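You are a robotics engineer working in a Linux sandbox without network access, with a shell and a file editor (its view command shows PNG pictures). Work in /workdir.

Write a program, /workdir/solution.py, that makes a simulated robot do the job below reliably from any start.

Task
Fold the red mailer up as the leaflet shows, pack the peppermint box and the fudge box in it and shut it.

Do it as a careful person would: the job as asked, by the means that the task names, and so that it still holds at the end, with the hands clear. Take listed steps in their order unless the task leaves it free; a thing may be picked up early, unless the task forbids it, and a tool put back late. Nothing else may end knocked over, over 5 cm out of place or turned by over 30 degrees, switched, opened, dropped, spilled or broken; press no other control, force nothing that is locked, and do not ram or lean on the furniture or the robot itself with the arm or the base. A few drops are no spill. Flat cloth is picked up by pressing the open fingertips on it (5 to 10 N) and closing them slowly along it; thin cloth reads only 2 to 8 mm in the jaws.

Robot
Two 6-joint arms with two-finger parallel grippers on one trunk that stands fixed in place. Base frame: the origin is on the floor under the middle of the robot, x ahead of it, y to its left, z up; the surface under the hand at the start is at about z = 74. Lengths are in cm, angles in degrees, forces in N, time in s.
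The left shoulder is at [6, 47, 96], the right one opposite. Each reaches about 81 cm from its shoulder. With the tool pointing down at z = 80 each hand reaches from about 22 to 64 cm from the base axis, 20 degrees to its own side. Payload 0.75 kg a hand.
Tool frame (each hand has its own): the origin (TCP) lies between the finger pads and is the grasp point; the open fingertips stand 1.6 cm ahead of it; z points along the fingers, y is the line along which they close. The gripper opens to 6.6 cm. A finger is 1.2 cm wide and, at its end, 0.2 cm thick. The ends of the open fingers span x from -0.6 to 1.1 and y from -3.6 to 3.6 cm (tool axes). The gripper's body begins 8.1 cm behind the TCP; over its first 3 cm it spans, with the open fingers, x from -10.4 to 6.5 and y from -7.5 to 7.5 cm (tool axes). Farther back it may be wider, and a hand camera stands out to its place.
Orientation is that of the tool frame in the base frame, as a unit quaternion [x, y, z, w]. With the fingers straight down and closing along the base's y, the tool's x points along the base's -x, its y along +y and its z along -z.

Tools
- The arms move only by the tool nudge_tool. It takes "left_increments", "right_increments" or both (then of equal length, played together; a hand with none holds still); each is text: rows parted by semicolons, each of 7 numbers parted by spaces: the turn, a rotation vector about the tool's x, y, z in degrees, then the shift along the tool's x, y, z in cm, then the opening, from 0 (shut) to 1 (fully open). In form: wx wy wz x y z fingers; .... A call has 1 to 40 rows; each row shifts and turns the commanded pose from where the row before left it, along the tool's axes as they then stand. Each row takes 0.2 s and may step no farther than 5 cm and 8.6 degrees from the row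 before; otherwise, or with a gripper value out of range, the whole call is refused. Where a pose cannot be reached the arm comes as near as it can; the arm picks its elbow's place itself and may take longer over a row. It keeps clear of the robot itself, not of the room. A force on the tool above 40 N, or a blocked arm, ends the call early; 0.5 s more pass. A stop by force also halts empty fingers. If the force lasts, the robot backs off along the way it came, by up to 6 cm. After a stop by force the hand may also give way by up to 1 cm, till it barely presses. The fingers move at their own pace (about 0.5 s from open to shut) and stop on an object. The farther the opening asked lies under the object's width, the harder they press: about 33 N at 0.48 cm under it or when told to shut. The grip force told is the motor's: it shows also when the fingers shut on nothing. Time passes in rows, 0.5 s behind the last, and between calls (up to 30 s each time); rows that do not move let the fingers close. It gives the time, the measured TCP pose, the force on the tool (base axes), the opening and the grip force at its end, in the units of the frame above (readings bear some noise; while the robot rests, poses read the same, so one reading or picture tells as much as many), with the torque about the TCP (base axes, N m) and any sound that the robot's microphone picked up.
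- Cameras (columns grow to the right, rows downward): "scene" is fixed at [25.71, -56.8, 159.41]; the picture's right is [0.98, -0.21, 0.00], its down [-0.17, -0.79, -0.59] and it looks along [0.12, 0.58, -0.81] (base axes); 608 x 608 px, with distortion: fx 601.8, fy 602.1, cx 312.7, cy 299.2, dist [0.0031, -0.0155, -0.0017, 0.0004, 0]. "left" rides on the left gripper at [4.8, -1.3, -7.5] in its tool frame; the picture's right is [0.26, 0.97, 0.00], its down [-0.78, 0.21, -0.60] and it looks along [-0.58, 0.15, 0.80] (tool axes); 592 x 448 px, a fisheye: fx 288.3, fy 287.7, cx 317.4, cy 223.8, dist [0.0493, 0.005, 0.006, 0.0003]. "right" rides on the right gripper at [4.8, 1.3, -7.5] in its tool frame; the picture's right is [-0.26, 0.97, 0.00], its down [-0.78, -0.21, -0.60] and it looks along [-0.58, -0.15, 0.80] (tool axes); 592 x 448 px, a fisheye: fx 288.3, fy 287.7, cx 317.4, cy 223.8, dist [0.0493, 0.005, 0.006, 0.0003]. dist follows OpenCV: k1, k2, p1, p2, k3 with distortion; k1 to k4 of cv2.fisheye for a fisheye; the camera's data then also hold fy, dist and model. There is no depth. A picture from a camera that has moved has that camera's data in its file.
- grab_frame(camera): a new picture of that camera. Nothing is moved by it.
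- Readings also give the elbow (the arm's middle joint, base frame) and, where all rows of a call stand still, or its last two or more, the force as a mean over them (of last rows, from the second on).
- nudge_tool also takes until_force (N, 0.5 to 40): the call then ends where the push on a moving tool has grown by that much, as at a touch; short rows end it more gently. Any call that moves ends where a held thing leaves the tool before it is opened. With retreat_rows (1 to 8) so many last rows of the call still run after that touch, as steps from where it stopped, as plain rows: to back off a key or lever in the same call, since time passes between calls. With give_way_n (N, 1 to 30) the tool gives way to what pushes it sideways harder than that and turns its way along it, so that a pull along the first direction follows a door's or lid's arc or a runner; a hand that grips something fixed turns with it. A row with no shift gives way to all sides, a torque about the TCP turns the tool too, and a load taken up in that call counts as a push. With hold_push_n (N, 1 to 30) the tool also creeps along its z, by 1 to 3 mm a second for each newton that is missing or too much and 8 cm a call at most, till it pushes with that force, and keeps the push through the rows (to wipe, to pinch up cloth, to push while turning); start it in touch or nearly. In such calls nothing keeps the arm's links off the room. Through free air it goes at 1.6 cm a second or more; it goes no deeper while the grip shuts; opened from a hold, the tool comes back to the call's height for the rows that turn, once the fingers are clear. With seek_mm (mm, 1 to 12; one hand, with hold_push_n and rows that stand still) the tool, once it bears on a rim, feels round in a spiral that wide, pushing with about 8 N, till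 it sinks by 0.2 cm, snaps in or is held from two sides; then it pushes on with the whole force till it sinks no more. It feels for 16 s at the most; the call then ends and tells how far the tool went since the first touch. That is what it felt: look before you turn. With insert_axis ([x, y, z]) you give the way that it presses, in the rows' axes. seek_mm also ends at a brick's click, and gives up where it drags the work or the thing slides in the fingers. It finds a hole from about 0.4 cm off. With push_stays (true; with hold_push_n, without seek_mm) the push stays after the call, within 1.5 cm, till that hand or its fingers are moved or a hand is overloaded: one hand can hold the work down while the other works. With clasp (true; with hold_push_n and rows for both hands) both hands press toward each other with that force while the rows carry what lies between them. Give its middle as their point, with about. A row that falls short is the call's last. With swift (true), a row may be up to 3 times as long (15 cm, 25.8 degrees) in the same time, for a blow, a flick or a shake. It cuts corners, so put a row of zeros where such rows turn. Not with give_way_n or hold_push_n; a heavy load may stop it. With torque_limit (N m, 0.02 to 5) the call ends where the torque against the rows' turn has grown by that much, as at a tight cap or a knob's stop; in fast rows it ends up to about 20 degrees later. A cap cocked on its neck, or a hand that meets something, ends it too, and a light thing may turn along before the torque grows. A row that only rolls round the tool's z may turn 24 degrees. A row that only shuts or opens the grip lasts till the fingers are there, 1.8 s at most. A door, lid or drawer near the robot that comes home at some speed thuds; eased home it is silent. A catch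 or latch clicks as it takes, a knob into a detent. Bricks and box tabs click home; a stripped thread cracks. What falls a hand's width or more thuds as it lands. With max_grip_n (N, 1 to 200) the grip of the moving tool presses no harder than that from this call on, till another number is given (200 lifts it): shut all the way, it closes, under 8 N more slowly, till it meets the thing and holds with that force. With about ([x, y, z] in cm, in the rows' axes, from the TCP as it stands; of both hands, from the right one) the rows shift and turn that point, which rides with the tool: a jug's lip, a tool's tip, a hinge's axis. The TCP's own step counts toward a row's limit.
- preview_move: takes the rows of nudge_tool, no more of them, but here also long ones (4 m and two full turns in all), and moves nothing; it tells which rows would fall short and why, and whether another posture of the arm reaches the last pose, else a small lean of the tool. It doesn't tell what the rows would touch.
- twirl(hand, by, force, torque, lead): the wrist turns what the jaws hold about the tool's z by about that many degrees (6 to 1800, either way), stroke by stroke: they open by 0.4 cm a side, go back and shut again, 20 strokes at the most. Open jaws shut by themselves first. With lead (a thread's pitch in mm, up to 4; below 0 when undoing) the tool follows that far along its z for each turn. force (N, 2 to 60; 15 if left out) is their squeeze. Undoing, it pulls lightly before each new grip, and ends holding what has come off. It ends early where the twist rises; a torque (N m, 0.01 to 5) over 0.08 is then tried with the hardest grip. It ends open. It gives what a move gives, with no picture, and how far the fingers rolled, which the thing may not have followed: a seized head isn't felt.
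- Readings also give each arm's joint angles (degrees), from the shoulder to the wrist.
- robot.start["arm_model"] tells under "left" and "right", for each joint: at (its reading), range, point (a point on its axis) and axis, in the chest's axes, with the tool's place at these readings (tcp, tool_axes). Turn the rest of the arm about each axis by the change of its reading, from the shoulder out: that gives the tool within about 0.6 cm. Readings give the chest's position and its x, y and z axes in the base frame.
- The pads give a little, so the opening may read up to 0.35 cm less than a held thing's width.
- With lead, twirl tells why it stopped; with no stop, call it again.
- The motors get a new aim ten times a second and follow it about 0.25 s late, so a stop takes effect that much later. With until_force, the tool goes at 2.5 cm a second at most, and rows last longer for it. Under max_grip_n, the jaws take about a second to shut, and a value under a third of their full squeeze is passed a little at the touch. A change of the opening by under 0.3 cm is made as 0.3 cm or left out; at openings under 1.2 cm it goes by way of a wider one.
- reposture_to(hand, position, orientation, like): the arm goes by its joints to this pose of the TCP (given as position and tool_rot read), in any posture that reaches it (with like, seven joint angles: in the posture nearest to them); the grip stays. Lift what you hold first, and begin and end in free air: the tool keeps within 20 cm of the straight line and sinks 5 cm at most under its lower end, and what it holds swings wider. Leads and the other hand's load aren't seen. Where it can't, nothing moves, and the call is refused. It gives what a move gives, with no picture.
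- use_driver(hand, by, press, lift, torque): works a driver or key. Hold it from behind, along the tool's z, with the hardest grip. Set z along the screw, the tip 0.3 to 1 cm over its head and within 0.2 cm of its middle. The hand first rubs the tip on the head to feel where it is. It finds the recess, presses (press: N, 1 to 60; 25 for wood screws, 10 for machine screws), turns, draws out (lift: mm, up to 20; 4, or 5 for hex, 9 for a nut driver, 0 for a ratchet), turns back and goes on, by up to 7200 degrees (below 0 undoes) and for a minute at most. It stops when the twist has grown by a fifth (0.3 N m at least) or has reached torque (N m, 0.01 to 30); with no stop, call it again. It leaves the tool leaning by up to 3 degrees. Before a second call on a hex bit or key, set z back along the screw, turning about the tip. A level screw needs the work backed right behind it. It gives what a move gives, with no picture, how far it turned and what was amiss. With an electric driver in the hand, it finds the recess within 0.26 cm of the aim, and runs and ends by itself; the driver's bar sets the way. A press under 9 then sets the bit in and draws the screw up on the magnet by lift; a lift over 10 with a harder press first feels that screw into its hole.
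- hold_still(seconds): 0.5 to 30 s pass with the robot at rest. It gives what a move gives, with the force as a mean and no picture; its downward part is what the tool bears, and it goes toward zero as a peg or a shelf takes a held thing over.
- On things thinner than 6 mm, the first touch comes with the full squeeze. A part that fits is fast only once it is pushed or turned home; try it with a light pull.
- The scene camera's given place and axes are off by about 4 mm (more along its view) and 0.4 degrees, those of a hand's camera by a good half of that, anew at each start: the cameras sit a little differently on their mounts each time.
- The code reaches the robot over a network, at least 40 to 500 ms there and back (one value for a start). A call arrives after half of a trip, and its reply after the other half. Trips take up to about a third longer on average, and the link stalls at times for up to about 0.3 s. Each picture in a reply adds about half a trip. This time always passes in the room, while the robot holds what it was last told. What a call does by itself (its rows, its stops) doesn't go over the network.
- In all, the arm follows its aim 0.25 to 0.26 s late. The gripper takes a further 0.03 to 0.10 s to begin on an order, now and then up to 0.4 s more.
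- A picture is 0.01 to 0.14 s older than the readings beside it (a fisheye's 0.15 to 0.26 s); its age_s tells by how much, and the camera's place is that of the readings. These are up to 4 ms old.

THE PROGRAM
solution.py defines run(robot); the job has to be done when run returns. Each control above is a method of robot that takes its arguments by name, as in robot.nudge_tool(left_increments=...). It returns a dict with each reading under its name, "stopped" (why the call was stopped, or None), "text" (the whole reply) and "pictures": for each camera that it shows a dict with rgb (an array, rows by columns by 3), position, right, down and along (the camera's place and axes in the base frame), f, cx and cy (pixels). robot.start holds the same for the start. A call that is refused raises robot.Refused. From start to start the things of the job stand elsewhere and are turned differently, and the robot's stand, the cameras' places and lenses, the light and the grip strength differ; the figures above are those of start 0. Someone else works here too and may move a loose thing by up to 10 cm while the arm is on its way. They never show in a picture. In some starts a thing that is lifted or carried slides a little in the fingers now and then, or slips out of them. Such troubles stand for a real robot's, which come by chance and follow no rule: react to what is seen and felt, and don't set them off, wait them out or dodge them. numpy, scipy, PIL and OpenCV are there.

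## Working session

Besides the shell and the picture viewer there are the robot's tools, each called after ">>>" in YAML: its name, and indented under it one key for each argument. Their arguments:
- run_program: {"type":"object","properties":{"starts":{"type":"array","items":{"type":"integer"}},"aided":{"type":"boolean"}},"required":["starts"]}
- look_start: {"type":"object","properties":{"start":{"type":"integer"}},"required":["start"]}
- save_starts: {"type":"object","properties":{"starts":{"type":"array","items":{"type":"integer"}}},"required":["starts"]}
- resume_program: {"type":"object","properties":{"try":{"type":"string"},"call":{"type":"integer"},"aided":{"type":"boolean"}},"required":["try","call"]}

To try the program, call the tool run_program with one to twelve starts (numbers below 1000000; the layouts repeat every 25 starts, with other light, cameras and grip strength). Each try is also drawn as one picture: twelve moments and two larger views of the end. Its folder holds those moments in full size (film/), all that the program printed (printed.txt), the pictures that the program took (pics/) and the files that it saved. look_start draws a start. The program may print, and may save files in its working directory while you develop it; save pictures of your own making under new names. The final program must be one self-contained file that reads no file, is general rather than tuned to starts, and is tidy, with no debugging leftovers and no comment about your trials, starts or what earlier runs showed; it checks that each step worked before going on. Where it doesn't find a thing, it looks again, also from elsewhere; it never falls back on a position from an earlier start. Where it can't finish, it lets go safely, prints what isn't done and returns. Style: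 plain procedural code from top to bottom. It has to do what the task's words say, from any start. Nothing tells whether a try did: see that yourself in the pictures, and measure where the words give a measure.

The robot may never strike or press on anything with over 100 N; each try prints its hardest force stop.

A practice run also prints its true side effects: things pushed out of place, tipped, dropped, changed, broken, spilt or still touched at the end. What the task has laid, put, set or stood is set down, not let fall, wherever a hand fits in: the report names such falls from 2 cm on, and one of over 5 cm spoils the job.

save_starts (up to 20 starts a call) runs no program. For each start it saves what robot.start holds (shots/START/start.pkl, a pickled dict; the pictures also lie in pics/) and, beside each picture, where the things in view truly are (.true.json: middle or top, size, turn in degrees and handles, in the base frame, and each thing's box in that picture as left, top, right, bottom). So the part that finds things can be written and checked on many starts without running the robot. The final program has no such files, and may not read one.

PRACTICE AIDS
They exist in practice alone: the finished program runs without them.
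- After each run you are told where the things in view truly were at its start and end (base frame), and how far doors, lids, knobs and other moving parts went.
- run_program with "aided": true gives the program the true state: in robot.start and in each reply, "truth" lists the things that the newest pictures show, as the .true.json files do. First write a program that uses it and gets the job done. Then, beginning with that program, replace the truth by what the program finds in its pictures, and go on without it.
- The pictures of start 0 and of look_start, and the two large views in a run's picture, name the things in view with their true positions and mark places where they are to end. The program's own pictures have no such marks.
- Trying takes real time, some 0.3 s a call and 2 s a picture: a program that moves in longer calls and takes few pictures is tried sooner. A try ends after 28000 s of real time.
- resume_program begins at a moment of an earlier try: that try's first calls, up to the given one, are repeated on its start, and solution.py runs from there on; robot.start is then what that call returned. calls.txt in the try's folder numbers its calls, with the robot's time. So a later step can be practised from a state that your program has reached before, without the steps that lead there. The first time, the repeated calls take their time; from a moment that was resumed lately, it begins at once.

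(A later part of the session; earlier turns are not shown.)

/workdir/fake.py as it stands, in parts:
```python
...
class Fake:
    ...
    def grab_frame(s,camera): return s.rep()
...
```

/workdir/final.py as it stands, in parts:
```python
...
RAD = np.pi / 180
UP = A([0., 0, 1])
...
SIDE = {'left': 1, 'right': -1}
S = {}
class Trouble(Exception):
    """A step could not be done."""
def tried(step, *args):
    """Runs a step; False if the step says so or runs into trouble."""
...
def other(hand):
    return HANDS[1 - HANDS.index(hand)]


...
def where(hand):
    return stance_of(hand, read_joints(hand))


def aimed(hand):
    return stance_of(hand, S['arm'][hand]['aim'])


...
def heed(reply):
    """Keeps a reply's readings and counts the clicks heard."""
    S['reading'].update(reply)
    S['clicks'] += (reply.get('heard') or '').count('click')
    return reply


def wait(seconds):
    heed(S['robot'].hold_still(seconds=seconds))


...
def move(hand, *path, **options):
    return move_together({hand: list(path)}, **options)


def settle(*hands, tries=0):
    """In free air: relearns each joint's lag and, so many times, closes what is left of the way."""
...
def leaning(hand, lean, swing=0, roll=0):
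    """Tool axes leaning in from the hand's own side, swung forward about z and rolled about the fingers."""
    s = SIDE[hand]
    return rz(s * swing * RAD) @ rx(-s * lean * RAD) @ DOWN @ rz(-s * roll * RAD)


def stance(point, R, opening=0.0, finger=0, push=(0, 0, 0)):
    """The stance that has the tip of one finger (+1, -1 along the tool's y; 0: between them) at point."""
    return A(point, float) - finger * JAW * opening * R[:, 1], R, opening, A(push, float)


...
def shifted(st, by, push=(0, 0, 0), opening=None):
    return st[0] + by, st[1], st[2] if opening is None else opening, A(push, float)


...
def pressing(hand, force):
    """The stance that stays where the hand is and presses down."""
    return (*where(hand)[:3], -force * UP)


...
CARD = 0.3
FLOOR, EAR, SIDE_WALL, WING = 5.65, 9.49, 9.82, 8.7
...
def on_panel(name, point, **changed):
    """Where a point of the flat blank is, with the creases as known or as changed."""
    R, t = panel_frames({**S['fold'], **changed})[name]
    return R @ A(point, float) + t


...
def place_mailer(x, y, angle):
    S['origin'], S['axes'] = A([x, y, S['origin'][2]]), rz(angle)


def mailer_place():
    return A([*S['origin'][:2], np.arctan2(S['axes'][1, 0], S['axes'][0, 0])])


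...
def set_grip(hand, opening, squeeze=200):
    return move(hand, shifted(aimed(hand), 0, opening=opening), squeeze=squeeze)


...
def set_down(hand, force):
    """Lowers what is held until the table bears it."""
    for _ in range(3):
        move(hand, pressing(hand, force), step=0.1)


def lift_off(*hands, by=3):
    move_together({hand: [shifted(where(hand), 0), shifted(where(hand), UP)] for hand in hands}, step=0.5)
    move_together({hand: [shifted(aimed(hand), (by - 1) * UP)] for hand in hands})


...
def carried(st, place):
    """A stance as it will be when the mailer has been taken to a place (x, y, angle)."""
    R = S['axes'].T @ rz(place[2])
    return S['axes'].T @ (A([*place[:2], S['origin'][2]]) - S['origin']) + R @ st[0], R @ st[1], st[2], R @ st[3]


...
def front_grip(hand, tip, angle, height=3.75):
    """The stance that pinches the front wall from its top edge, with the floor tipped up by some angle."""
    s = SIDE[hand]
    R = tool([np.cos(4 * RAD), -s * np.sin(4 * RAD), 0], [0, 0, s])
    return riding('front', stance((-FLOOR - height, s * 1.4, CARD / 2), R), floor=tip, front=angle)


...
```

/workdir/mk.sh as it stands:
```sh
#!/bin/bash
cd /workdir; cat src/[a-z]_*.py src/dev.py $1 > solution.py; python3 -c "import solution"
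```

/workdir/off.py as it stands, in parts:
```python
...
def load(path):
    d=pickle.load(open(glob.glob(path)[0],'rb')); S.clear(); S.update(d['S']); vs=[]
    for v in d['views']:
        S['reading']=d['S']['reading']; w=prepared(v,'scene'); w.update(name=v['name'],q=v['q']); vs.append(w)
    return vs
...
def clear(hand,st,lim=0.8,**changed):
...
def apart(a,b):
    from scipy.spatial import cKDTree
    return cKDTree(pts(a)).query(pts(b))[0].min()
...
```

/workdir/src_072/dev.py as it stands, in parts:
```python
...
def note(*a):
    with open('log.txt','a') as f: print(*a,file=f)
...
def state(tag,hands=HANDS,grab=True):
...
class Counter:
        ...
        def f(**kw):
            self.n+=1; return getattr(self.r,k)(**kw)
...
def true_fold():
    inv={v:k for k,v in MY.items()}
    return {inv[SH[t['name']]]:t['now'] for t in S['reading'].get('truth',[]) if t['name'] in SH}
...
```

```bash
cd /workdir; for s in 106 109 100 101 102; do echo "# $s"; python3 - <<E
L=[l.split() for l in open('runs/075_start$s/calls.txt')]
t=[float(l[1]) for l in L]; d=[0]+[b-a for a,b in zip(t,t[1:])]
# find the pattern of the first close: hold_still ~1.6 s after >=7 nudges
for i,l in enumerate(L):
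    if l[3]=='hold_still' and 1.4<d[i]<2.2 and all(x[3]=='nudge_tool' for x in L[i-9:i]) and i>190:
        print(' '.join('%s:%.1f%s'%(L[j][0],d[j],L[j][3][0]) for j in range(i-10,i+12)))
E
done
cat > probe.py <<'E'
import numpy as np
def run(robot):
    r=robot.grab_frame(camera='scene')
    for c in ('left','right'): robot.grab_frame(camera=c)
    for t in r['truth']:
        if 'now' in t: print(t['name'][11:],t['now'],end='; ')
        elif t['name']=='red mailer': print({k:t[k] for k in('centre','yaw','tilt')})
    print()
    for k,v in r.items():
        if k.startswith(('left_','right_')): print(k,v)
E
cp probe.py solution.py
```

```text
# 106
227:9.1n 228:1.1n 229:8.5n 230:2.9n 231:1.8n 232:1.9n 233:1.2n 234:1.8n 235:1.3n 236:1.4n 237:2.0h 238:2.5n 239:1.5h 240:2.9n 241:1.6h 242:1.2n 243:1.8n 244:2.8n 245:7.7n 246:1.6h 247:0.5g 248:2.1h
251:8.6n 252:1.3n 253:4.3n 254:6.7n 255:1.6n 256:1.7n 257:1.7n 258:1.7n 259:1.3n 260:1.4n 261:2.1h 262:1.8n 263:1.5h 264:2.5n 265:1.5h 266:1.3n 267:1.4n 268:3.0n 269:7.8n 270:1.5h 271:0.6g 272:2.1h
274:9.4n 275:1.3n 276:4.2n 277:6.6n 278:1.6n 279:1.7n 280:1.3n 281:1.2n 282:1.3n 283:1.4n 284:2.0h 285:2.0n 286:1.6h 287:1.4n 288:1.6h 289:1.2n 290:1.5h 291:1.2n 292:1.5h 293:1.3n 294:1.7n 295:2.8n
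301:9.6n 302:1.3n 303:4.2n 304:6.5n 305:1.6n 306:1.3n 307:1.7n 308:1.7n 309:1.3n 310:1.5n 311:2.0h 312:1.6n 313:1.5h 314:1.8n 315:1.8h 316:1.3n 317:1.5h 318:1.2n 319:1.6h 320:1.2n 321:1.4n 322:2.8n
328:9.6n 329:1.2n 330:4.2n 331:6.6n 332:1.6n 333:1.7n 334:1.3n 335:1.4n 336:1.3n 337:1.7n 338:2.2h 339:1.8n 340:1.5h 341:1.6n 342:1.6h 343:1.3n 344:1.6h 345:1.2n 346:1.5h 347:1.3n 348:1.3n 349:2.9n
355:9.5n 356:1.2n 357:4.2n 358:7.0n 359:1.6n 360:1.8n 361:1.7n 362:1.2n 363:1.2n 364:1.4n 365:2.0h 366:2.0n 367:1.6h 368:1.8n 369:1.6h 370:2.0n 371:1.5h 372:1.3n 373:1.6n 374:3.0n 375:8.3n 376:1.5h
380:9.5n 381:1.2n 382:4.3n 383:6.6n 384:1.6n 385:1.7n 386:1.8n 387:1.9n 388:1.2n 389:1.6n 390:2.1h 391:1.8n 392:1.5h 393:2.3n 394:1.5h 395:2.2n 396:1.6h 397:1.2n 398:1.2n 399:2.8n 400:8.4n 401:1.4h
405:9.4n 406:1.3n 407:4.4n 408:7.0n 409:1.6n 410:1.2n 411:1.2n 412:1.7n 413:1.3n 414:1.3n 415:2.0h 416:2.1n 417:1.6h 418:2.8n 419:1.6h 420:1.2n 421:1.4n 422:3.0n 423:8.3n 424:1.6h 425:0.5g 426:2.2h
# 109
229:0.8n 230:0.9n 231:8.0n 232:2.5n 233:1.5n 234:1.0n 235:1.5n 236:1.5n 237:0.9n 238:1.0n 239:1.6h 240:2.1n 241:1.1h 242:1.1n 243:1.1h 244:0.8n 245:1.2h 246:1.2n 247:1.2h 248:0.8n 249:1.4n 250:2.4n
256:8.6n 257:0.8n 258:3.9n 259:6.3n 260:1.2n 261:1.4n 262:0.8n 263:0.9n 264:0.8n 265:1.0n 266:1.7h 267:2.2n 268:1.2h 269:1.0n 270:1.2h 271:0.8n 272:1.1h 273:1.7n 274:1.1h 275:0.8n 276:0.9n 277:2.4n
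283:8.6n 284:0.8n 285:3.9n 286:6.8n 287:1.2n 288:0.9n 289:1.3n 290:1.5n 291:1.4n 292:1.0n 293:1.6h 294:1.7n 295:1.1h 296:0.9n 297:1.1h 298:0.9n 299:1.2h 300:0.8n 301:1.1h 302:0.9n 303:1.3n 304:2.5n
310:8.7n 311:0.8n 312:3.9n 313:6.1n 314:1.3n 315:0.8n 316:1.3n 317:0.9n 318:0.9n 319:1.1n 320:1.6h 321:1.7n 322:1.1h 323:1.1n 324:1.1h 325:0.8n 326:1.2h 327:0.8n 328:1.1h 329:0.9n 330:1.3n 331:2.5n
337:8.7n 338:0.8n 339:3.9n 340:6.1n 341:1.2n 342:1.4n 343:1.4n 344:1.3n 345:0.9n 346:1.0n 347:1.6h 348:1.5n 349:1.1h 350:1.2n 351:1.1h 352:0.8n 353:1.2h 354:0.8n 355:1.1h 356:0.9n 357:1.4n 358:2.2n
364:8.8n 365:0.8n 366:3.9n 367:6.1n 368:1.2n 369:1.4n 370:0.8n 371:1.6n 372:1.4n 373:1.0n 374:1.7h 375:1.6n 376:1.1h 377:1.3n 378:1.1h 379:0.9n 380:1.1h 381:0.8n 382:1.2h 383:0.8n 384:0.8n 385:2.3n
391:8.8n 392:0.9n 393:3.9n 394:6.0n 395:1.3n 396:0.8n 397:1.4n 398:1.3n 399:0.9n 400:1.0n 401:1.6h 402:1.9n 403:1.1h 404:1.5n 405:1.1h 406:1.1n 407:0.8n 408:2.4n 409:7.7n 410:1.2h 411:0.1g 412:1.5h
414:8.8n 415:0.8n 416:3.9n 417:6.6n 418:1.2n 419:1.4n 420:0.8n 421:1.4n 422:0.8n 423:1.1n 424:1.6h 425:2.0n 426:1.2h 427:1.0n 428:1.2h 429:1.0n 430:1.1h 431:1.1n 432:1.1h 433:0.8n 434:0.9n 435:2.2n
441:8.9n 442:0.8n 443:3.9n 444:6.6n 445:1.2n 446:1.4n 447:1.3n 448:1.4n 449:1.4n 450:1.1n 451:1.6h 452:1.7n 453:1.1h 454:1.0n 455:1.2h 456:0.8n 457:1.2h 458:0.8n 459:1.1h 460:0.9n 461:1.3n 462:2.5n
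# 100
217:0.9n 218:1.0n 219:8.2n 220:2.5n 221:1.6n 222:1.2n 223:1.8n 224:1.8n 225:1.2n 226:1.1n 227:1.8h 228:0.9n 229:1.2h 230:1.2n 231:1.2h 232:1.0n 233:1.5n 234:2.6n 235:7.6n 236:1.2h 237:0.3g 238:6.3n
287:1.0n 288:0.9n 289:8.2n 290:2.6n 291:1.5n 292:1.2n 293:1.6n 294:1.9n 295:1.5n 296:1.7n 297:1.8h 298:2.5n 299:1.3h 300:1.1n 301:1.3h 302:0.9n 303:1.2n 304:2.3n 305:7.4n 306:1.3h 307:0.2g 308:6.1n
# 101
252:1.0n 253:0.9n 254:8.2n 255:2.8n 256:1.5n 257:1.2n 258:1.2n 259:1.1n 260:1.5n 261:1.8n 262:1.7h 263:2.0n 264:1.2h 265:1.2n 266:1.2h 267:1.0n 268:1.2h 269:1.0n 270:1.2h 271:1.0n 272:1.4n 273:2.4n
340:1.0n 341:1.0n 342:8.2n 343:2.5n 344:1.6n 345:1.1n 346:1.5n 347:1.7n 348:0.9n 349:1.7n 350:1.8h 351:2.1n 352:1.3h 353:0.9n 354:1.2n 355:2.4n 356:7.4n 357:1.2h 358:0.3g 359:6.0n 360:0.9n 361:1.4n
# 102
218:1.1n 219:1.1n 220:8.3n 221:2.7n 222:1.8n 223:1.3n 224:1.8n 225:1.8n 226:1.1n 227:1.4n 228:1.9h 229:2.5n 230:1.4h 231:1.2n 232:1.4n 233:2.5n 234:7.5n 235:1.4h 236:0.4g 237:6.2n 238:1.1n 239:1.6n
249:0.4g 250:8.1n 251:2.5n 252:1.1n 253:1.6n 254:1.4n 255:2.2n 256:1.7n 257:2.6n 258:4.2n 259:1.4h 260:0.4g 261:2.8n 262:1.7n 263:5.2n 264:1.8n 265:1.2n 266:3.8h 267:2.5n 268:2.0n 269:3.6n 270:1.4h
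285:1.1n 286:1.1n 287:8.4n 288:2.8n 289:1.6n 290:1.3n 291:1.4n 292:1.6n 293:1.7n 294:1.4n 295:1.9h 296:2.2n 297:1.7h 298:1.1n 299:1.2n 300:2.6n 301:7.6n 302:1.4h 303:0.5g 304:6.0n 305:1.0n 306:1.1n
412:2.4n 413:2.1n 414:5.8n 415:1.7n 416:1.1n 417:3.3n 418:1.8n 419:3.4n 420:1.8n 421:5.0n 422:1.5h 423:0.4g 424:0.5g 425:6.4n 426:1.1n 427:1.4h 428:0.5g 429:7.1n 430:2.4n 431:1.1n 432:1.1n 433:2.3n
```

>>> resume_program:
  try: "075_start104"
  call: 252
  aided: true

```text
start 104: the program ran to its end; ended at 606 s after 3 calls; force stops 0; side effects: post box left back ear is still touched; post box right side is still touched; post box right inner is still touched; picture: runs/077_start104/film.png
truly, at the start (base frame, cm): red mailer middle [31.0, -7.3, 74.1], turned -60.0 degrees; peppermint box middle [33.6, 28.5, 74.8], turned 134.0 degrees; red mailer inside top [31.3, -7.1, 74.3], turned -60.0 degrees; fudge box middle [25.6, -47.7, 74.9], turned -54.0 degrees; red mailer right inner wall middle [41.1, -24.4, 74.1], turned to 0.0 degrees (shut 90.0, open 0.0); red mailer right wall top middle [39.3, -21.5, 74.1], turned to 0.0 degrees (shut 90.0, open 0.0); red mailer right outer wall middle [37.6, -18.5, 74.1], turned to -0.0 degrees (shut 90.0, open 0.0); red mailer right front ear middle [29.6, -22.0, 74.1], turned to -0.0 degrees (shut 90.0, open 0.0); red mailer right back ear middle [44.5, -13.2, 74.1], turned to 0.0 degrees (shut 90.0, open 0.0); red mailer left back ear middle [32.4, 7.5, 74.1], turned to 0.0 degrees (shut 90.0, open 0.0); red mailer left outer wall middle [24.4, 3.9, 74.1], turned to -0.0 degrees (shut 90.0, open 0.0); red mailer left wall top middle [22.6, 6.9, 74.1], turned to 0.0 degrees (shut 90.0, open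 0.0); red mailer left inner wall middle [20.9, 9.9, 74.1], turned to 0.0 degrees (shut 90.0, open 0.0); red mailer left lid wing middle [40.5, 11.1, 74.1], turned to 0.0 degrees (shut 90.0, open 0.0); red mailer left front ear middle [17.4, -1.3, 74.1], turned to -0.0 degrees (shut 90.0, open 0.0); red mailer back wall middle [38.6, -2.8, 74.1], turned to -0.0 degrees (shut 90.0, open 0.0)
truly, at the end (base frame, cm): red mailer middle [36.8, 1.7, 74.2], turned -74.0 degrees; peppermint box middle [49.0, 41.3, 74.8], turned 120.0 degrees; red mailer inside top [37.1, 1.8, 74.4], turned -74.0 degrees; fudge box middle [49.0, -41.9, 74.9], turned 121.0 degrees; red mailer right front ear middle [36.0, -8.4, 77.5], turned to 90.0 degrees (shut 90.0, open 0.0); red mailer right outer wall middle [39.4, -7.8, 77.4], turned to 90.4 degrees (shut 90.0, open 0.0); red mailer left back ear middle [37.1, 11.9, 77.1], turned to 84.8 degrees (shut 90.0, open 0.0); red mailer right inner wall middle [39.3, -7.2, 77.8], turned to 120.2 degrees (shut 90.0, open 0.0); red mailer right wall top middle [39.3, -7.4, 80.7], turned to 59.3 degrees (shut 90.0, open 0.0); red mailer right back ear middle [42.3, -6.6, 77.2], turned to 89.9 degrees (shut 90.0, open 0.0); red mailer left outer wall middle [33.2, 14.2, 74.2], turned to 0.4 degrees (shut 90.0, open 0.0); red mailer left lid wing middle [39.0, 13.8, 86.0], turned to 0.4 degrees (shut 90.0, open 0.0); red mailer left wall top middle [32.3, 17.5, 74.2], turned to 0.9 degrees (shut 90.0, open 0.0); red mailer left front ear middle [27.7, 11.6, 77.1], turned to -1.1 degrees (shut 90.0, open 0.0); red mailer front wall middle [31.0, 0.0, 77.3], turned to 84.1 degrees (shut 90.0, open 0.0); red mailer back wall middle [42.1, 3.2,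 77.4], turned to 91.4 degrees (shut 90.0, open 0.0)
truly, parts that move: red mailer right inner wall turns from 90 (shut) to 0 (open) degrees: 0 at the start, 0 to 135.2 on the way, 120.2 at the end; red mailer right wall top turns from 90 (shut) to 0 (open) degrees: 0 at the start, 0 to 59.3 on the way, 59.3 at the end; red mailer right outer wall turns from 90 (shut) to 0 (open) degrees: -0 at the start, -0 to 91.6 on the way, 90.4 at the end; red mailer right front ear turns from 90 (shut) to 0 (open) degrees: -0 at the start, -13.9 to 172 on the way, 90 at the end; red mailer right back ear turns from 90 (shut) to 0 (open) degrees: 0 at the start, -0.1 to 172 on the way, 89.9 at the end; red mailer left back ear turns from 90 (shut) to 0 (open) degrees: 0 at the start, 0 to 172 on the way, 84.8 at the end; red mailer left outer wall turns from 90 (shut) to 0 (open) degrees: -0 at the start, -0 to 2.5 on the way, 0.4 at the end; red mailer left wall top turns from 90 (shut) to 0 (open) degrees: 0 at the start, -0.1 to 0.9 on the way, 0.9 at the end
{'centre': [36.8, 1.7, 74.2], 'yaw': -74.0, 'tilt': 0}
right front ear 90.0; right outer wall 90.4; left back ear 84.8; right inner wall 120.3; right wall top 59.2; right back ear 89.9; left outer wall 0.4; left lid wing 0.4; left wall top 0.9; left front ear -1.1; front wall 84.1; back wall 91.4;
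```

>>> resume_program:
  try: "075_start109"
  call: 239
  aided: true

```text
start 109: the program ran to its end; ended at 627 s after 3 calls; force stops 0; side effects: post box left back ear is still touched; post box right side is still touched; post box right inner is still touched; picture: runs/078_start109/film.png
truly, at the start (base frame, cm): red mailer middle [31.9, 6.9, 74.1], turned -83.0 degrees; peppermint box middle [38.8, 36.2, 74.8], turned 104.0 degrees; red mailer inside top [32.3, 6.9, 74.3], turned -83.0 degrees; fudge box middle [29.4, -35.4, 74.9], turned -71.0 degrees; red mailer right wall top middle [33.9, -9.5, 74.1], turned to 0.0 degrees (shut 90.0, open 0.0); red mailer right outer wall middle [33.5, -6.1, 74.1], turned to -0.0 degrees (shut 90.0, open 0.0); red mailer right inner wall middle [34.3, -12.9, 74.1], turned to 0.0 degrees (shut 90.0, open 0.0); red mailer right back ear middle [41.9, -4.0, 74.1], turned to 0.0 degrees (shut 90.0, open 0.0); red mailer right front ear middle [24.7, -6.1, 74.1], turned to -0.0 degrees (shut 90.0, open 0.0); red mailer left wall top middle [30.0, 23.2, 74.1], turned to 0.0 degrees (shut 90.0, open 0.0); red mailer left inner wall middle [29.6, 26.6, 74.1], turned to 0.0 degrees (shut 90.0, open 0.0); red mailer left outer wall middle [30.4, 19.8, 74.1], turned to -0.0 degrees (shut 90.0, open 0.0); red mailer left back ear middle [39.1, 19.8, 74.1], turned to 0.0 degrees (shut 90.0, open 0.0); red mailer right lid wing middle [50.6, -2.0, 74.1], turned to 0.0 degrees (shut 90.0, open 0.0); red mailer back wall middle [40.7, 7.9, 74.1], turned to -0.0 degrees (shut 90.0, open 0.0); red mailer left front ear middle [21.9, 17.8, 74.1], turned to -0.0 degrees (shut 90.0, open 0.0)
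truly, at the end (base frame, cm): red mailer middle [36.4, 3.1, 74.1], turned -77.0 degrees; peppermint box middle [48.4, 42.5, 74.8], turned -83.0 degrees; red mailer inside top [36.8, 3.2, 74.3], turned -77.0 degrees; fudge box middle [49.5, -41.5, 74.9], turned 96.0 degrees; red mailer right outer wall middle [38.6, -6.4, 77.3], turned to 90.4 degrees (shut 90.0, open 0.0); red mailer right inner wall middle [38.5, -5.8, 77.7], turned to 119.6 degrees (shut 90.0, open 0.0); red mailer left back ear middle [37.5, 13.1, 77.3], turned to 91.0 degrees (shut 90.0, open 0.0); red mailer right back ear middle [41.8, -5.4, 77.3], turned to 89.9 degrees (shut 90.0, open 0.0); red mailer right wall top middle [38.6, -6.1, 80.6], turned to 60.0 degrees (shut 90.0, open 0.0); red mailer left outer wall middle [33.5, 15.8, 74.2], turned to 0.6 degrees (shut 90.0, open 0.0); red mailer left lid wing middle [40.1, 15.3, 86.0], turned to 0.2 degrees (shut 90.0, open 0.0); red mailer left front ear middle [27.7, 13.4, 77.1], turned to -1.0 degrees (shut 90.0, open 0.0); red mailer left wall top middle [32.7, 19.2, 74.2], turned to 1.2 degrees (shut 90.0, open 0.0); red mailer back wall middle [42.1, 4.5, 77.3], turned to 86.7 degrees (shut 90.0, open 0.0); red mailer front wall middle [30.4, 1.7, 77.2], turned to 81.1 degrees (shut 90.0, open 0.0); red mailer right lid wing middle [45.1, -6.2, 86.0], turned to 0.1 degrees (shut 90.0, open 0.0)
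truly, parts that move: red mailer right wall top turns from 90 (shut) to 0 (open) degrees: 0 at the start, 0 to 69.2 on the way, 60 at the end; red mailer right outer wall turns from 90 (shut) to 0 (open) degrees: -0 at the start, -0 to 90.9 on the way, 90.4 at the end; red mailer right inner wall turns from 90 (shut) to 0 (open) degrees: 0 at the start, 0 to 119.9 on the way, 119.6 at the end; red mailer right back ear turns from 90 (shut) to 0 (open) degrees: 0 at the start, -0.1 to 172 on the way, 89.9 at the end; red mailer right front ear turns from 90 (shut) to 0 (open) degrees: -0 at the start, -10.2 to 172 on the way, 89.9 at the end; red mailer left wall top turns from 90 (shut) to 0 (open) degrees: 0 at the start, 0 to 1.4 on the way, 1.2 at the end; red mailer left inner wall turns from 90 (shut) to 0 (open) degrees: 0 at the start, 0 to 0.2 on the way, 0.2 at the end; red mailer left outer wall turns from 90 (shut) to 0 (open) degrees: -0 at the start, -0 to 2.4 on the way, 0.6 at the end
{'centre': [36.4, 3.1, 74.1], 'yaw': -77.0, 'tilt': 0}
right outer wall 90.4; right inner wall 119.7; left back ear 91.0; right front ear 89.9; right back ear 89.9; right wall top 59.9; left outer wall 0.6; left lid wing 0.2; left front ear -1.0; left wall top 1.2; back wall 86.7; front wall 81.1;
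```

```bash
cd /workdir; python3 - <<'E'
import glob,re
def g(l,k,d='90*'):
    m=re.search(r'\b'+k+r'=(-?\d+)',l); return m.group(1) if m else '-'
for d in sorted(glob.glob('runs/07[0-6]_*')):
    try: L=open(d+'/log.txt').read().split('\n')
    except: continue
    held=[l for l in L if l.startswith('held')]; back=[l for l in L if l.startswith('== back')]
    if not held or not back: continue
    i=L.index(back[0]); R=L[i:]
    def first(p): 
        x=[l for l in R if l.startswith(p)]; return x[0] if x else ''
    ro,dr,pi,rel=first('rolled'),first('drawn'),first('pinched g'),first('released')
    bs=[l for l in R[:R.index(ro)] if l.startswith('back seen')][-1] if ro else ''
    print(d[5:].ljust(13),'heldF',[g(l,'F') for l in held],re.search(r't(\d+)\)',held[-1]).group(0),'| back F',g(back[0],'F'),'B',g(back[0],'B'),'| seen',re.search(r'B=\S+',bs).group(0) if bs else '','| rolled F',g(ro,'F'),'B',g(ro,'B'),'t',g(ro,'rt'),'i',g(ro,'ri'),'| drawn F',g(dr,'F'),'B',g(dr,'B'),'t',g(dr,'rt'),'| pinch t',g(pi,'rt'),'| rel t',g(rel,'rt'),'F',g(rel,'F'))
E
for s in 100 101 102 103 104 105 106 107 108 109 110 111; do ls runs/075_start$s/*.txt >/dev/null; done; grep -h "held" runs/076_start109/log.txt | cut -c1-200
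```

```text
held M(0.5,0.3,0.2,y1,t0) B=10 F=142 lbe=100 lfe=-12 rbe=90 rfe=-12 |l -2.8,1.3,1.9 e0.0,-0.0,-0.0 f3 w0.22 |r 4.1,-34.6,12.4 e0.0,-0.1,0.7 f3 
held M(0.5,0.3,0.1,y1,t0) B=10 F=141 lbe=100 lfe=-10 rbe=90 rfe=-10 |l -2.8,1.3,1.9 e-0.0,0.0,0.0 f3 w0.20 |r 4.1,-34.6,12.6 e0.1,-0.1,0.9 f1 Traceback (most recent call last):
  File "<stdin>", line 13, in <module>
IndexError: list index out of range
```

```bash
cd /workdir; cat > st.py <<'E'
import glob,re,sys
def g(l,k):
    m=re.search(r'\b'+k+r'=(-?\d+)',l); return m.group(1) if m else '-'
for d in sorted(sum([glob.glob('runs/%s_*'%p) for p in sys.argv[1:]],[])):
    try: L=open(d+'/log.txt').read().split('\n')
    except: continue
    held=[l for l in L if l.startswith('held')]; back=[l for l in L if l.startswith('== back')]
    R=L[L.index(back[0]):] if back else L
    def first(p): 
        x=[l for l in R if l.startswith(p)]; return x[0] if x else ''
    ro,dr,pi,rel=first('rolled'),first('drawn'),first('pinched g'),first('released')
    if not ro: print(d[5:],'no roll'); continue
    bs=([l for l in R[:R.index(ro)] if l.startswith('back seen')] or [''])[-1]
    b=back[0] if back else ''
    print(d[5:].ljust(13),'heldF',','.join(g(l,'F') for l in held),'| back F',g(b,'F'),'B',g(b,'B'),'| seen',(re.findall(r'B=\S+',bs) or [''])[0],'| rolled F',g(ro,'F'),'B',g(ro,'B'),'t',g(ro,'rt'),'i',g(ro,'ri'),'| drawn F',g(dr,'F'),'B',g(dr,'B'),'t',g(dr,'rt'),'| pinch t',g(pi,'rt'),'| rel t',g(rel,'rt'),'F',g(rel,'F'))
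E
python3 st.py '07[0-6]'
```

```text
070_start14   heldF 145,144 | back F 83 B 88 | seen  | rolled F - B 88 t 87 i 68 | drawn F 84 B 88 t 75 | pinch t 76 | rel t 80 F -
070_start15   heldF 145,144 | back F 85 B 89 | seen  | rolled F - B 88 t 94 i 62 | drawn F 85 B 88 t 70 | pinch t 71 | rel t 80 F -
070_start17   heldF 145,145 | back F 84 B 88 | seen  | rolled F - B 87 t 49 i - | drawn F - B 86 t 48 | pinch t 47 | rel t 54 F -
070_start19   heldF 147,148 | back F 87 B 88 | seen  | rolled F - B 88 t 99 i 55 | drawn F 87 B 88 t 71 | pinch t 71 | rel t 80 F -
070_start2    heldF 146,146 | back F 85 B 87 | seen  | rolled F - B 86 t 95 i 60 | drawn F 86 B 86 t 69 | pinch t 70 | rel t 80 F -
070_start20   heldF 141,140 | back F 82 B 88 | seen  | rolled F - B 88 t 78 i 80 | drawn F 82 B 87 t 69 | pinch t 69 | rel t 75 F -
070_start6    heldF 146,146 | back F 83 B 88 | seen  | rolled F - B 88 t 85 i 69 | drawn F 84 B 89 t 70 | pinch t 72 | rel t 80 F -
070_start9    heldF 144,144 | back F 84 B 88 | seen  | rolled F 67 B 63 t 16 i 117 | drawn F 67 B 63 t 24 | pinch t 24 | rel t 11 F 68
071_start17   heldF 145,144 | back F 84 B 89 | seen B=88/89 | rolled F - B 89 t 93 i 65 | drawn F 85 B 89 t 71 | pinch t 70 | rel t 80 F -
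071_start19   heldF 146,146 | back F 84 B 88 | seen B=88/88 | rolled F - B 89 t 93 i 61 | drawn F 85 B 89 t 71 | pinch t 71 | rel t 80 F -
071_start24   heldF 142,142 | back F 82 B 88 | seen B=88/88 | rolled F - B 88 t 82 i 74 | drawn F 83 B 88 t 70 | pinch t 70 | rel t 77 F -
071_start30   heldF 143,142 | back F 83 B 89 | seen B=88/89 | rolled F - B 89 t 85 i 71 | drawn F 84 B 89 t 70 | pinch t 70 | rel t 79 F -
071_start35   heldF 145,142 | back F 85 B 89 | seen B=87/88 | rolled F - B 88 t 94 i 61 | drawn F 85 B 88 t 71 | pinch t 71 | rel t 80 F -
071_start37   heldF 146,146 | back F 85 B 88 | seen B=88/88 | rolled F - B 88 t 96 i 59 | drawn F 86 B 88 t 70 | pinch t 72 | rel t 81 F -
071_start43   heldF 145,146 | back F 82 B 87 | seen B=86/87 | rolled F - B 90 t 83 i 73 | drawn F 83 B 90 t 70 | pinch t 70 | rel t 79 F -
071_start46   heldF 145,145 | back F 85 B 89 | seen B=87/88 | rolled F - B 88 t 94 i 63 | drawn F 85 B 88 t 71 | pinch t 71 | rel t 77 F -
071_start6    heldF 145,146 | back F 85 B 89 | seen B=88/89 | rolled F - B 89 t 95 i 58 | drawn F 86 B 89 t 71 | pinch t 71 | rel t 80 F -
071_start7    heldF 145,145 | back F 84 B 88 | seen B=87/88 | rolled F 85 B 88 t 92 i 62 | drawn F 85 B 88 t 70 | pinch t 72 | rel t 80 F -
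071_start8    heldF 142,140 | back F 83 B 89 | seen B=88/89 | rolled F - B 89 t 86 i 71 | drawn F 84 B 89 t 69 | pinch t 70 | rel t 77 F -
071_start9    heldF 145,145 | back F 82 B 88 | seen B=88/88 | rolled F - B 88 t 84 i 73 | drawn F 83 B 88 t 73 | pinch t 74 | rel t 76 F -
072_start10   heldF 145,146 | back F 85 B 89 | seen B=86/87 | rolled F - B 90 t 94 i 63 | drawn F 85 B 90 t 70 | pinch t 70 | rel t 80 F -
072_start12   heldF 146,146 | back F 84 B 88 | seen B=86/86 | rolled F 84 B 90 t 91 i 68 | drawn F 84 B 90 t 71 | pinch t 70 | rel t 80 F -
072_start14   heldF 142,141 | back F 83 B 90 | seen B=89/89 | rolled F - B 90 t 89 i 64 | drawn F 84 B 90 t 70 | pinch t 70 | rel t 80 F -
072_start15   heldF 145,145 | back F 82 B 89 | seen B=87/88 | rolled F - B 88 t 77 i 81 | drawn F 82 B 88 t 70 | pinch t 69 | rel t 70 F -
072_start18   heldF 141,142 | back F 82 B 89 | seen B=88/88 | rolled F - B 88 t 79 i 76 | drawn F 82 B 88 t 69 | pinch t 69 | rel t 76 F -
072_start19   heldF 146,146 | back F 85 B 88 | seen B=87/87 | rolled F - B 87 t 97 i 54 | drawn F 86 B 87 t 71 | pinch t 71 | rel t 80 F -
072_start20   heldF 145,144 | back F 85 B 89 | seen B=86/87 | rolled F - B 87 t 95 i 59 | drawn F 86 B 87 t 71 | pinch t 71 | rel t 80 F -
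072_start21   heldF 143,142 | back F 83 B 89 | seen B=88/88 | rolled F - B 88 t 88 i 67 | drawn F 84 B 88 t 70 | pinch t 70 | rel t 80 F -
072_start24   heldF 144,145 | back F 85 B 89 | seen B=90/91 | rolled F - B 87 t 95 i 66 | drawn F 85 B 86 t 71 | pinch t 71 | rel t 80 F -
072_start5    heldF 143,142 | back F 83 B 88 | seen B=88/88 | rolled F - B 88 t 83 i 70 | drawn F 83 B 88 t 70 | pinch t 70 | rel t 79 F -
072_start7    heldF 144,144 | back F 82 B 89 | seen B=89/89 | rolled F - B 89 t 83 i 69 | drawn F 83 B 89 t 69 | pinch t 70 | rel t 80 F -
072_start8    heldF 144,142 | back F 82 B 89 | seen B=89/89 | rolled F - B 89 t 83 i 75 | drawn F 83 B 89 t 70 | pinch t 70 | rel t 75 F -
073_start24 no roll
074_start15   heldF 141,138 | back F 83 B 89 | seen B=89/89 | rolled F - B 90 t 86 i 71 | drawn F 84 B 90 t 70 | pinch t 70 | rel t 80 F -
074_start18   heldF 146,146 | back F 84 B 90 | seen B=89/89 | rolled F - B 89 t 90 i 66 | drawn F 84 B 89 t 70 | pinch t 70 | rel t 80 F -
074_start21   heldF 146,146 | back F 84 B 89 | seen B=88/88 | rolled F - B 88 t 91 i 64 | drawn F 84 B 88 t 70 | pinch t 70 | rel t 74 F -
076_start104  heldF 146,146 | back F 84 B 90 | seen B=89/90 | rolled F - B 90 t 93 i 61 | drawn F 85 B 90 t 72 | pinch t 71 | rel t 80 F -
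076_start106  heldF 143,142 | back F 83 B 90 | seen B=89/89 | rolled F - B 89 t 87 i 69 | drawn F 84 B 89 t 69 | pinch t 70 | rel t 77 F -
076_start109  heldF 142,141 | back F 81 B 88 | seen B=88/88 | rolled F - B 88 t 75 i 79 | drawn F 82 B 88 t 69 | pinch t 69 | rel t 72 F -
```

```bash
cd /workdir; cat off.py; sed -n 1,60p fake.py
```

```text
import pickle,glob,json
from solution import *
import solution
def load(path):
    d=pickle.load(open(glob.glob(path)[0],'rb')); S.clear(); S.update(d['S']); vs=[]
    for v in d['views']:
        S['reading']=d['S']['reading']; w=prepared(v,'scene'); w.update(name=v['name'],q=v['q']); vs.append(w)
    return vs
def true_place(n):
    T={t['name']:t for t in json.load(open(f'/workdir/shots/{n}/pics/000_scene.true.json'))['things']}
    c=A(T['red mailer']['centre'][:2]); P=[];Q=[]
    inv={v:k for k,v in MY.items()}
    for k,t in T.items():
        if 'handles' in t and 'flap' not in k:
            nm=inv[SH[k]]; s=SIDE[nm.split()[0]]
            Q.append((0,s*22.23) if 'inner' in nm else (18.63,s*13.3) if 'wing' in nm else (8.28 if 'back' in nm else -8.28,s*13.94)); P.append(t['handles'][0][:2])
    P=A(P)-c;Q=A(Q); a=np.arctan2((Q[:,0]*P[:,1]-Q[:,1]*P[:,0]).sum(),(P*Q).sum())
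    return A([*c,a])

# ---- gripper clearance checker (tool axes, origin at the mid tip)
def _box(x0,x1,y0,y1,d0,d1,h=0.7):
    g=np.stack(np.meshgrid(*[np.linspace(a,b,int(abs(b-a)/h)+2) for a,b in((x0,x1),(y0,y1),(-d0,-d1))]),-1).reshape(-1,3)
    return g
def grip_points(o):
    P=[];N=[]
    for f in(1,-1):
        for d in np.arange(0,9.7,0.25):
            w=min(0.5+0.315*d,2.85);t=min(0.2+0.4*d,2.4)
            for x in np.linspace(-w,w,int(2*w/0.3)+2):
                for y in np.linspace(0,t,int(t/0.3)+2): P.append((x,f*(JAW*o+y),-d));N.append('f%+d'%f)
    for n,b in(('rail',(-3,3,-7.5,7.5,9.7,12.7)),('body',(-3,3,-4,4,12.7,22)),('cam',(3,6.5,-3,3,9,12.5)),('big',(-10.4,-3,-2.5,2.5,10,15))):
        g=_box(*b);P+=list(g);N+=[n]*len(g)
    return A(P),A(N)
_GP={}
def clear(hand,st,lim=0.8,**changed):
    o=round(st[2],2)
    if o not in _GP:_GP[o]=grip_points(o)
    L,N=_GP[o];P=L@st[1].T+st[0];out=[]
    fr=panel_frames({**S['fold'],**changed})
    for name in PANELS:
        R,t=fr[name];Q=(P-t)@R;dz=np.abs(Q[:,2]-.15)-.15;i=np.flatnonzero(dz<lim)
        if not len(i):continue
        poly=A(PANELS[name][3]);a=poly;b=np.roll(poly,-1,0);e=b-a;q=Q[i,:2][:,None]-a
        tt=np.clip((q*e).sum(-1)/(e*e).sum(-1),0,1);de=np.linalg.norm(q-tt[...,None]*e,axis=-1).min(1)
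        cr=e[:,0]*q[...,1]-e[:,1]*q[...,0];ins=(cr>=0).all(1)|(cr<=0).all(1)
        d=np.where(ins,dz[i],np.hypot(de,np.maximum(dz[i],0)))
        if d.min()<lim:
            j=i[d<max(d.min(),0)+0.03];k=j[np.argmin(L[j,2])]
            out.append('%s %.1f(%s d%.1f)'%(MY.get(name,name),d.min(),N[k],-L[k,2]))
    k=P[:,2].argmin()
    if P[k,2]<lim:out.append('table %.1f(%s d%.1f)'%(P[k,2],N[k],-L[k,2]))
    B=P@S['axes'].T+S['origin'];m=np.maximum(B[:,0]-17,B[:,2]-83)
    if m.min()<2:out.append('platform %.1f(%s)'%(m.min(),N[m.argmin()]))
    try:
        R=S['axes']@st[1];q=np.round(joints_for(hand,S['origin']+S['axes']@st[0]-TIP*R[:,2],R)/RAD).astype(int)
        bad=np.any(q*RAD<LOWEST)or np.any(q*RAD>HIGHEST)
        out.append('q'+str(q.tolist())+(' BAD' if bad else ''))
    except Trouble: out.append('UNREACHABLE')
    return '; '.join(out)
def pts(st):
    o=round(st[2],2)
    if o not in _GP:_GP[o]=grip_points(o)
    return _GP[o][0][::5]@st[1].T+st[0]
def apart(a,b):
    from scipy.spatial import cKDTree
    return cKDTree(pts(a)).query(pts(b))[0].min()
def margin(hand,st,skip=1.5,body=2.3,fold=None,stride=3):
    """least clearance of all but the tip; also joint check"""
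    o=round(st[2],2)
    if o not in _GP:_GP[o]=grip_points(o)
    L,N=_GP[o];L=L[::stride];L=L[L[:,2]<-skip];P=L@st[1].T+st[0]
    best=min((P[:,2]-np.where(L[:,2]<-8.9,body,0)).min(),3)
    B=P@S['axes'].T+S['origin'];best=min(best,np.maximum(B[:,0]-17,B[:,2]-83).min()-1)
    fr=panel_frames({**S['fold'],**(fold or {})})
    for name in PANELS:
        R,t=fr[name];Q=(P-t)@R;dz=np.abs(Q[:,2]-.15)-.15;i=np.flatnonzero(dz<best)
        if not len(i):continue
        poly=A(PANELS[name][3]);a=poly;b=np.roll(poly,-1,0);e=b-a;q=Q[i,:2][:,None]-a
        tt=np.clip((q*e).sum(-1)/(e*e).sum(-1),0,1);de=np.linalg.norm(q-tt[...,None]*e,axis=-1).min(1)
        cr=e[:,0]*q[...,1]-e[:,1]*q[...,0];ins=(cr>=0).all(1)|(cr<=0).all(1)
        best=min(best,np.where(ins,dz[i],np.hypot(de,np.maximum(dz[i],0))).min())
    return best
def joints(hand,st):
    try:
        R=S['axes']@st[1];q=joints_for(hand,S['origin']+S['axes']@st[0]-TIP*R[:,2],R)
    except Trouble: return None
    if np.any(q<LOWEST+.1)or np.any(q>HIGHEST-.05) or q[4]<15*RAD: return None
    return np.round(q/RAD).astype(int)
"""kinematic dry run of the steps: python errors, joint limits, platform clearance"""
import sys,os; os.makedirs('/tmp/fk',exist_ok=True)
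from off import *
import solution as M
os.chdir('/tmp/fk'); open('log.txt','w')
class Fake:
    Refused=KeyError
    def __init__(s,n):
        s.start=pickle.load(open(f'/workdir/shots/{n}/start.pkl','rb')); s.n=0; s.t=0; s.w={h:6.6 for h in HANDS}
        s.pose={h:(A(s.start[h+'_position'],float),Rot.from_quat(s.start[h+'_tool_rot']).as_matrix()) for h in HANDS}; s.worst={}
    def rep(s):
        r=dict(stopped=None,text='',clock=s.t)
        for h in HANDS:
            p,R=chain(h,S['arm'][h]['aim'])[:2]
            r.update({h+'_position':p,h+'_tool_rot':Rot.from_matrix(R).as_quat(),h+'_width':s.w[h],h+'_wrist_force':[0,0,0],h+'_grip_force':0})
        return r
    def nudge_tool(s,**k):
        for h in HANDS:
            if h+'_increments' in k:
                rows=k[h+'_increments'].split(';'); s.w[h]=float(rows[-1].split()[-1])*6.6; n=len(rows)
        s.t+=0.2*n+0.8; return s.rep()
    def hold_still(s,seconds): s.t+=seconds; return s.rep()
    def grab_frame(s,camera): return s.rep()
_row=M.row_to; LOG=[]
def trail():
    f=sys._getframe(2); out=[]
    while f and len(out)<2:
        if f.f_code.co_name not in('move','tried','move_together','<module>'): out.append('%s:%d'%(f.f_code.co_name,f.f_lineno))
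        f=f.f_back
    return '<'.join(out)
def row_to(hand,q,opening,push):
    st=stance_of(hand,q); st=(st[0],st[1],round(opening,1),push); o=aimed(other(hand)); LOG.append((hand,q.copy(),st,dict(S['fold']),mailer_place(),(o[0],o[1],round(o[2],1)),sys._getframe(2).f_code.co_name if sys._getframe(2).f_code.co_name!='move' else sys._getframe(3).f_code.co_name,sys._getframe(1).f_locals.get('step',0),trail()))
    return _row(hand,q,opening,push)
M.row_to=row_to
M.look=lambda *n:[]; M.pinches=lambda h,l:True
def refit(views,creases,choices):
    for c in choices:
        k=next(iter(c[0]))
        if 'outer' in k: S['fold'].update(side_creases(k.split()[0],SEQ.pop(0))); S['clicks']=2*(S['fold'][k]==90)
        elif k.endswith('back ear'): S['fold'][k]=100
        elif k=='lid': S['fold']['lid']=LID.pop(0)
    return True
M.refit=refit; M.scan=lambda v,c:S['fold'].update(floor=43,back=43); M.fit_back_wall=lambda v:S['fold'].update(back=88)
SEQ=[]; LID=[]
def platform(st,place):
    L=grip_points(st[2])[0][::7] if st[2] not in GP else GP[st[2]]; GP[st[2]]=L
    B=(L@st[1].T+st[0])@rz(place[2]).T+[*place[:2],74]; return np.maximum(B[:,0]-17,B[:,2]-83).min()
GP={}
def report(name):
    out=''
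    for h in HANDS:
        L=[l for l in LOG if l[0]==h]
        if not L: continue
        Q=A([l[1] for l in L])/RAD; jump=np.abs(np.diff(Q,axis=0)).max() if len(Q)>1 else 0
        out+=f" {h[0]}: lo{np.round(Q.min(0)).astype(int)[[1,3,4,5]]} hi{np.round(Q.max(0)).astype(int)[[1,3,4,5]]} jump{jump:.0f} plat{min(platform(l[2],l[4]) for l in L):.1f}"
    ap=min([(apart(l[2],l[5]),l[6]) for l in LOG[::4]] or [(0,'')]); print('%-7s t=%4.0f'%(name,S['robot'].t),out,'apart %.1f %s'%ap)
    if name in sys.argv:
        seen={}; keepf=S['fold']
        for l in LOG[::2]:
            S['fold']=l[3]; m=margin(l[0],l[2],skip=4,body=0)
```

```bash
cd /workdir; cat > exp_f.py <<'E'
STOP='front'
def overfold_front_wall(hand):
    helper, s, tip = other(hand), SIDE[hand], S['fold']['floor']
    set_grip(helper, 0.8)
    move(helper, shifted(aimed(helper), 6 * UP), shifted(aimed(helper), [0, -s * 16, 9]))
    settle(helper)
    def carry(keys, height, press):
        steps = [key for a, b in zip(keys, keys[1:]) for key in np.linspace(a, b, 6)[1:]]
        move(hand, *[shifted(carried(front_grip(hand, *key[:2], height), key[2:]), 0, -press * UP) for key in steps],
             step=0.6)
        place_mailer(*keys[-1][2:])
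    def tf(): 
        heed(S['robot'].grab_frame(camera='scene')); return true_fold()
    near = (30.5, s * 5, s * 8 * RAD)
    carry([(tip - 4, 67 - tip, *mailer_place()), (25, 58, 32, *near[1:]), (8, 84, *near), (3, 90, *near)], 3.75, 0)
    for top,holds in ((148,(30,30)),(148,(30,)),(148,(30,30,30,30)),(154,(30,)),(160,(30,)),(160,(30,30))):
        set_down(hand, 5)
        height = where(hand)[0][2] - CARD / 2
        try: carry([(0, 93, *near), (0, 125, *near), (0, top, *near)], height, 3)
        except Trouble as e:
            note('X',top,e); continue
        H=[]
        for h in holds:
            tried(set_down, hand, 7)
            wait(h); H.append(tf().get('front'))
        state('held')
        carry([(0, top, *near), (0, 105, *near), (0, 88, *near)], height, 0)
        grip=aimed(hand)
        move(hand, shifted(grip,0.2*UP,opening=0.6)); wait(1); a=tf().get('front'); wait(15); b=tf().get('front')
        note('REST',top,holds,H,'->',a,b,'height %.2f'%height)
        move(hand, grip)
    raise Trouble('end')
E
./mk.sh exp_f.py; python3 - <<'E'
from off import *
import pickle
d=pickle.load(open(sorted(glob.glob('runs/076_start109/ck_*.pkl'),key=lambda f:float(f.split('ck_')[1][:-4]))[4],'rb')); S.update(d['S']); print(d['name'],d['n'])
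place_mailer(30.5,5,8*RAD); S['fold'].update(floor=0,back=10)
for a in (148,152,156,160):
    print(a,clear('left',front_grip('left',0,a,3.5),lim=1.5,front=a))
E
```

```text
ear2 156
148 F -0.1(f+1 d2.8); B -0.1(rail d10.3); L 0.7(rail d12.1); lbe -0.1(cam d12.5); rbe 0.2(big d10.6); table 0.7(rail d9.7); q[43, 63, 62, 45, 95, -49]
152 floor 1.3(f+1 d0.2); F -0.1(f+1 d2.8); B -0.1(rail d11.5); L -0.0(rail d12.7); lbe -0.1(cam d12.5); rbe 0.1(big d10.0); table -0.4(rail d9.7); q[42, 66, 58, 47, 99, -49]
156 floor 1.1(f+1 d0.8); F -0.1(f+1 d2.8); B -0.1(rail d12.7); L 0.1(rail d12.7); lbe -0.1(cam d12.5); rbe 0.2(big d10.0); table -1.4(rail d9.7); q[42, 69, 54, 49, 103, -48] BAD
160 floor 0.6(f+1 d5.5); F -0.1(f+1 d2.8); B -0.1(rail d12.7); L 0.5(rail d12.7); lbe -0.1(cam d12.5); rbe 0.2(big d10.6); table -2.5(rail d9.7); q[41, 73, 50, 52, 106, -47] BAD
```

```bash
cd /workdir; python3 - <<'E'
s=open('exp_f.py').read()
a=s.index('    for top,holds in'); 
s=s[:a]+'''    odd=int(os.getcwd().split('start')[-1])%2
    plan=((148,(30,30),0),(148,(30,),0),(148,(30,30,30,30),0),(148,(30,),8),(148,(30,),14)) if odd else ((148,(30,30),0),(148,(30,),8),(148,(30,),14),(148,(30,30,30),14))
    for top,holds,force in plan:
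        set_down(hand, 5)
        height = where(hand)[0][2] - CARD / 2
        carry([(0, 93, *near), (0, 125, *near), (0, top, *near)], height, 3)
        H=[]
        if force:
            tried(set_down, hand, 7)
            st=stance(on_panel('front',(-FLOOR-5,-s*5,0),front=146,floor=0),leaning(helper,30,0,90))
            move(helper,shifted(st,[0,-s*8,8]),shifted(st,3*UP))
            move(helper,shifted(st,0.5*UP),step=0.3)
            move(helper,shifted(st,-0.1*UP),step=0.1)
            for _ in range(2): move(helper,pressing(helper,force),step=0.05)
        for h in holds:
            tried(set_down, hand, 7)
            wait(h); H.append(tf().get('front'))
        state('held')
        if force:
            lift_off(helper,by=6); move(helper,shifted(aimed(helper),[0,-s*14,3]))
        carry([(0, top, *near), (0, 105, *near), (0, 88, *near)], height, 0)
        grip=aimed(hand)
        move(hand, shifted(grip,0.2*UP,opening=0.6)); wait(1); a=tf().get('front'); wait(15); b=tf().get('front')
        note('REST',top,holds,force,H,'->',a,b,'height %.2f'%height)
        move(hand, grip)
    raise Trouble('end')
'''
open('exp_f.py','w').write(s)
E
./mk.sh exp_f.py; python3 - <<'E'
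from off import *
import pickle
d=pickle.load(open(sorted(glob.glob('runs/076_start109/ck_*.pkl'),key=lambda f:float(f.split('ck_')[1][:-4]))[4],'rb')); S.update(d['S']); print(d['name'],d['n'])
place_mailer(30.5,5,8*RAD); S['fold'].update(floor=0,back=10,front=146)
L=front_grip('left',0,148,3.5)
for lean,roll in ((30,90),(30,-90),(30,0),(20,90),(40,90)):
    st=stance(on_panel('front',(-FLOOR-5,-5,0),front=146,floor=0),leaning('right',lean,0,roll))
    print(lean,roll,clear('right',st,lim=1.5),'apart',apart(L,st))
E
```

```text
ear2 156
30 90 F -0.1(f+1 d0.8); q[55, 36, 98, 43, 30, 102] apart 2.016241334145292
30 -90 F -0.1(f-1 d0.8); q[55, 36, 98, 43, 30, -78] apart 2.234540745783463
30 0 F -0.1(f-1 d1.0); q[55, 36, 98, 43, 30, 12] apart 1.1170896034956737
20 90 F -0.1(f+1 d0.5); q[58, 38, 91, 21, 38, 125] apart 1.8756521664243793
40 90 F -0.1(f+1 d1.5); rfe 1.4(f+1 d4.0); q[52, 36, 104, 72, 29, 72] apart 2.4762871091795575
```

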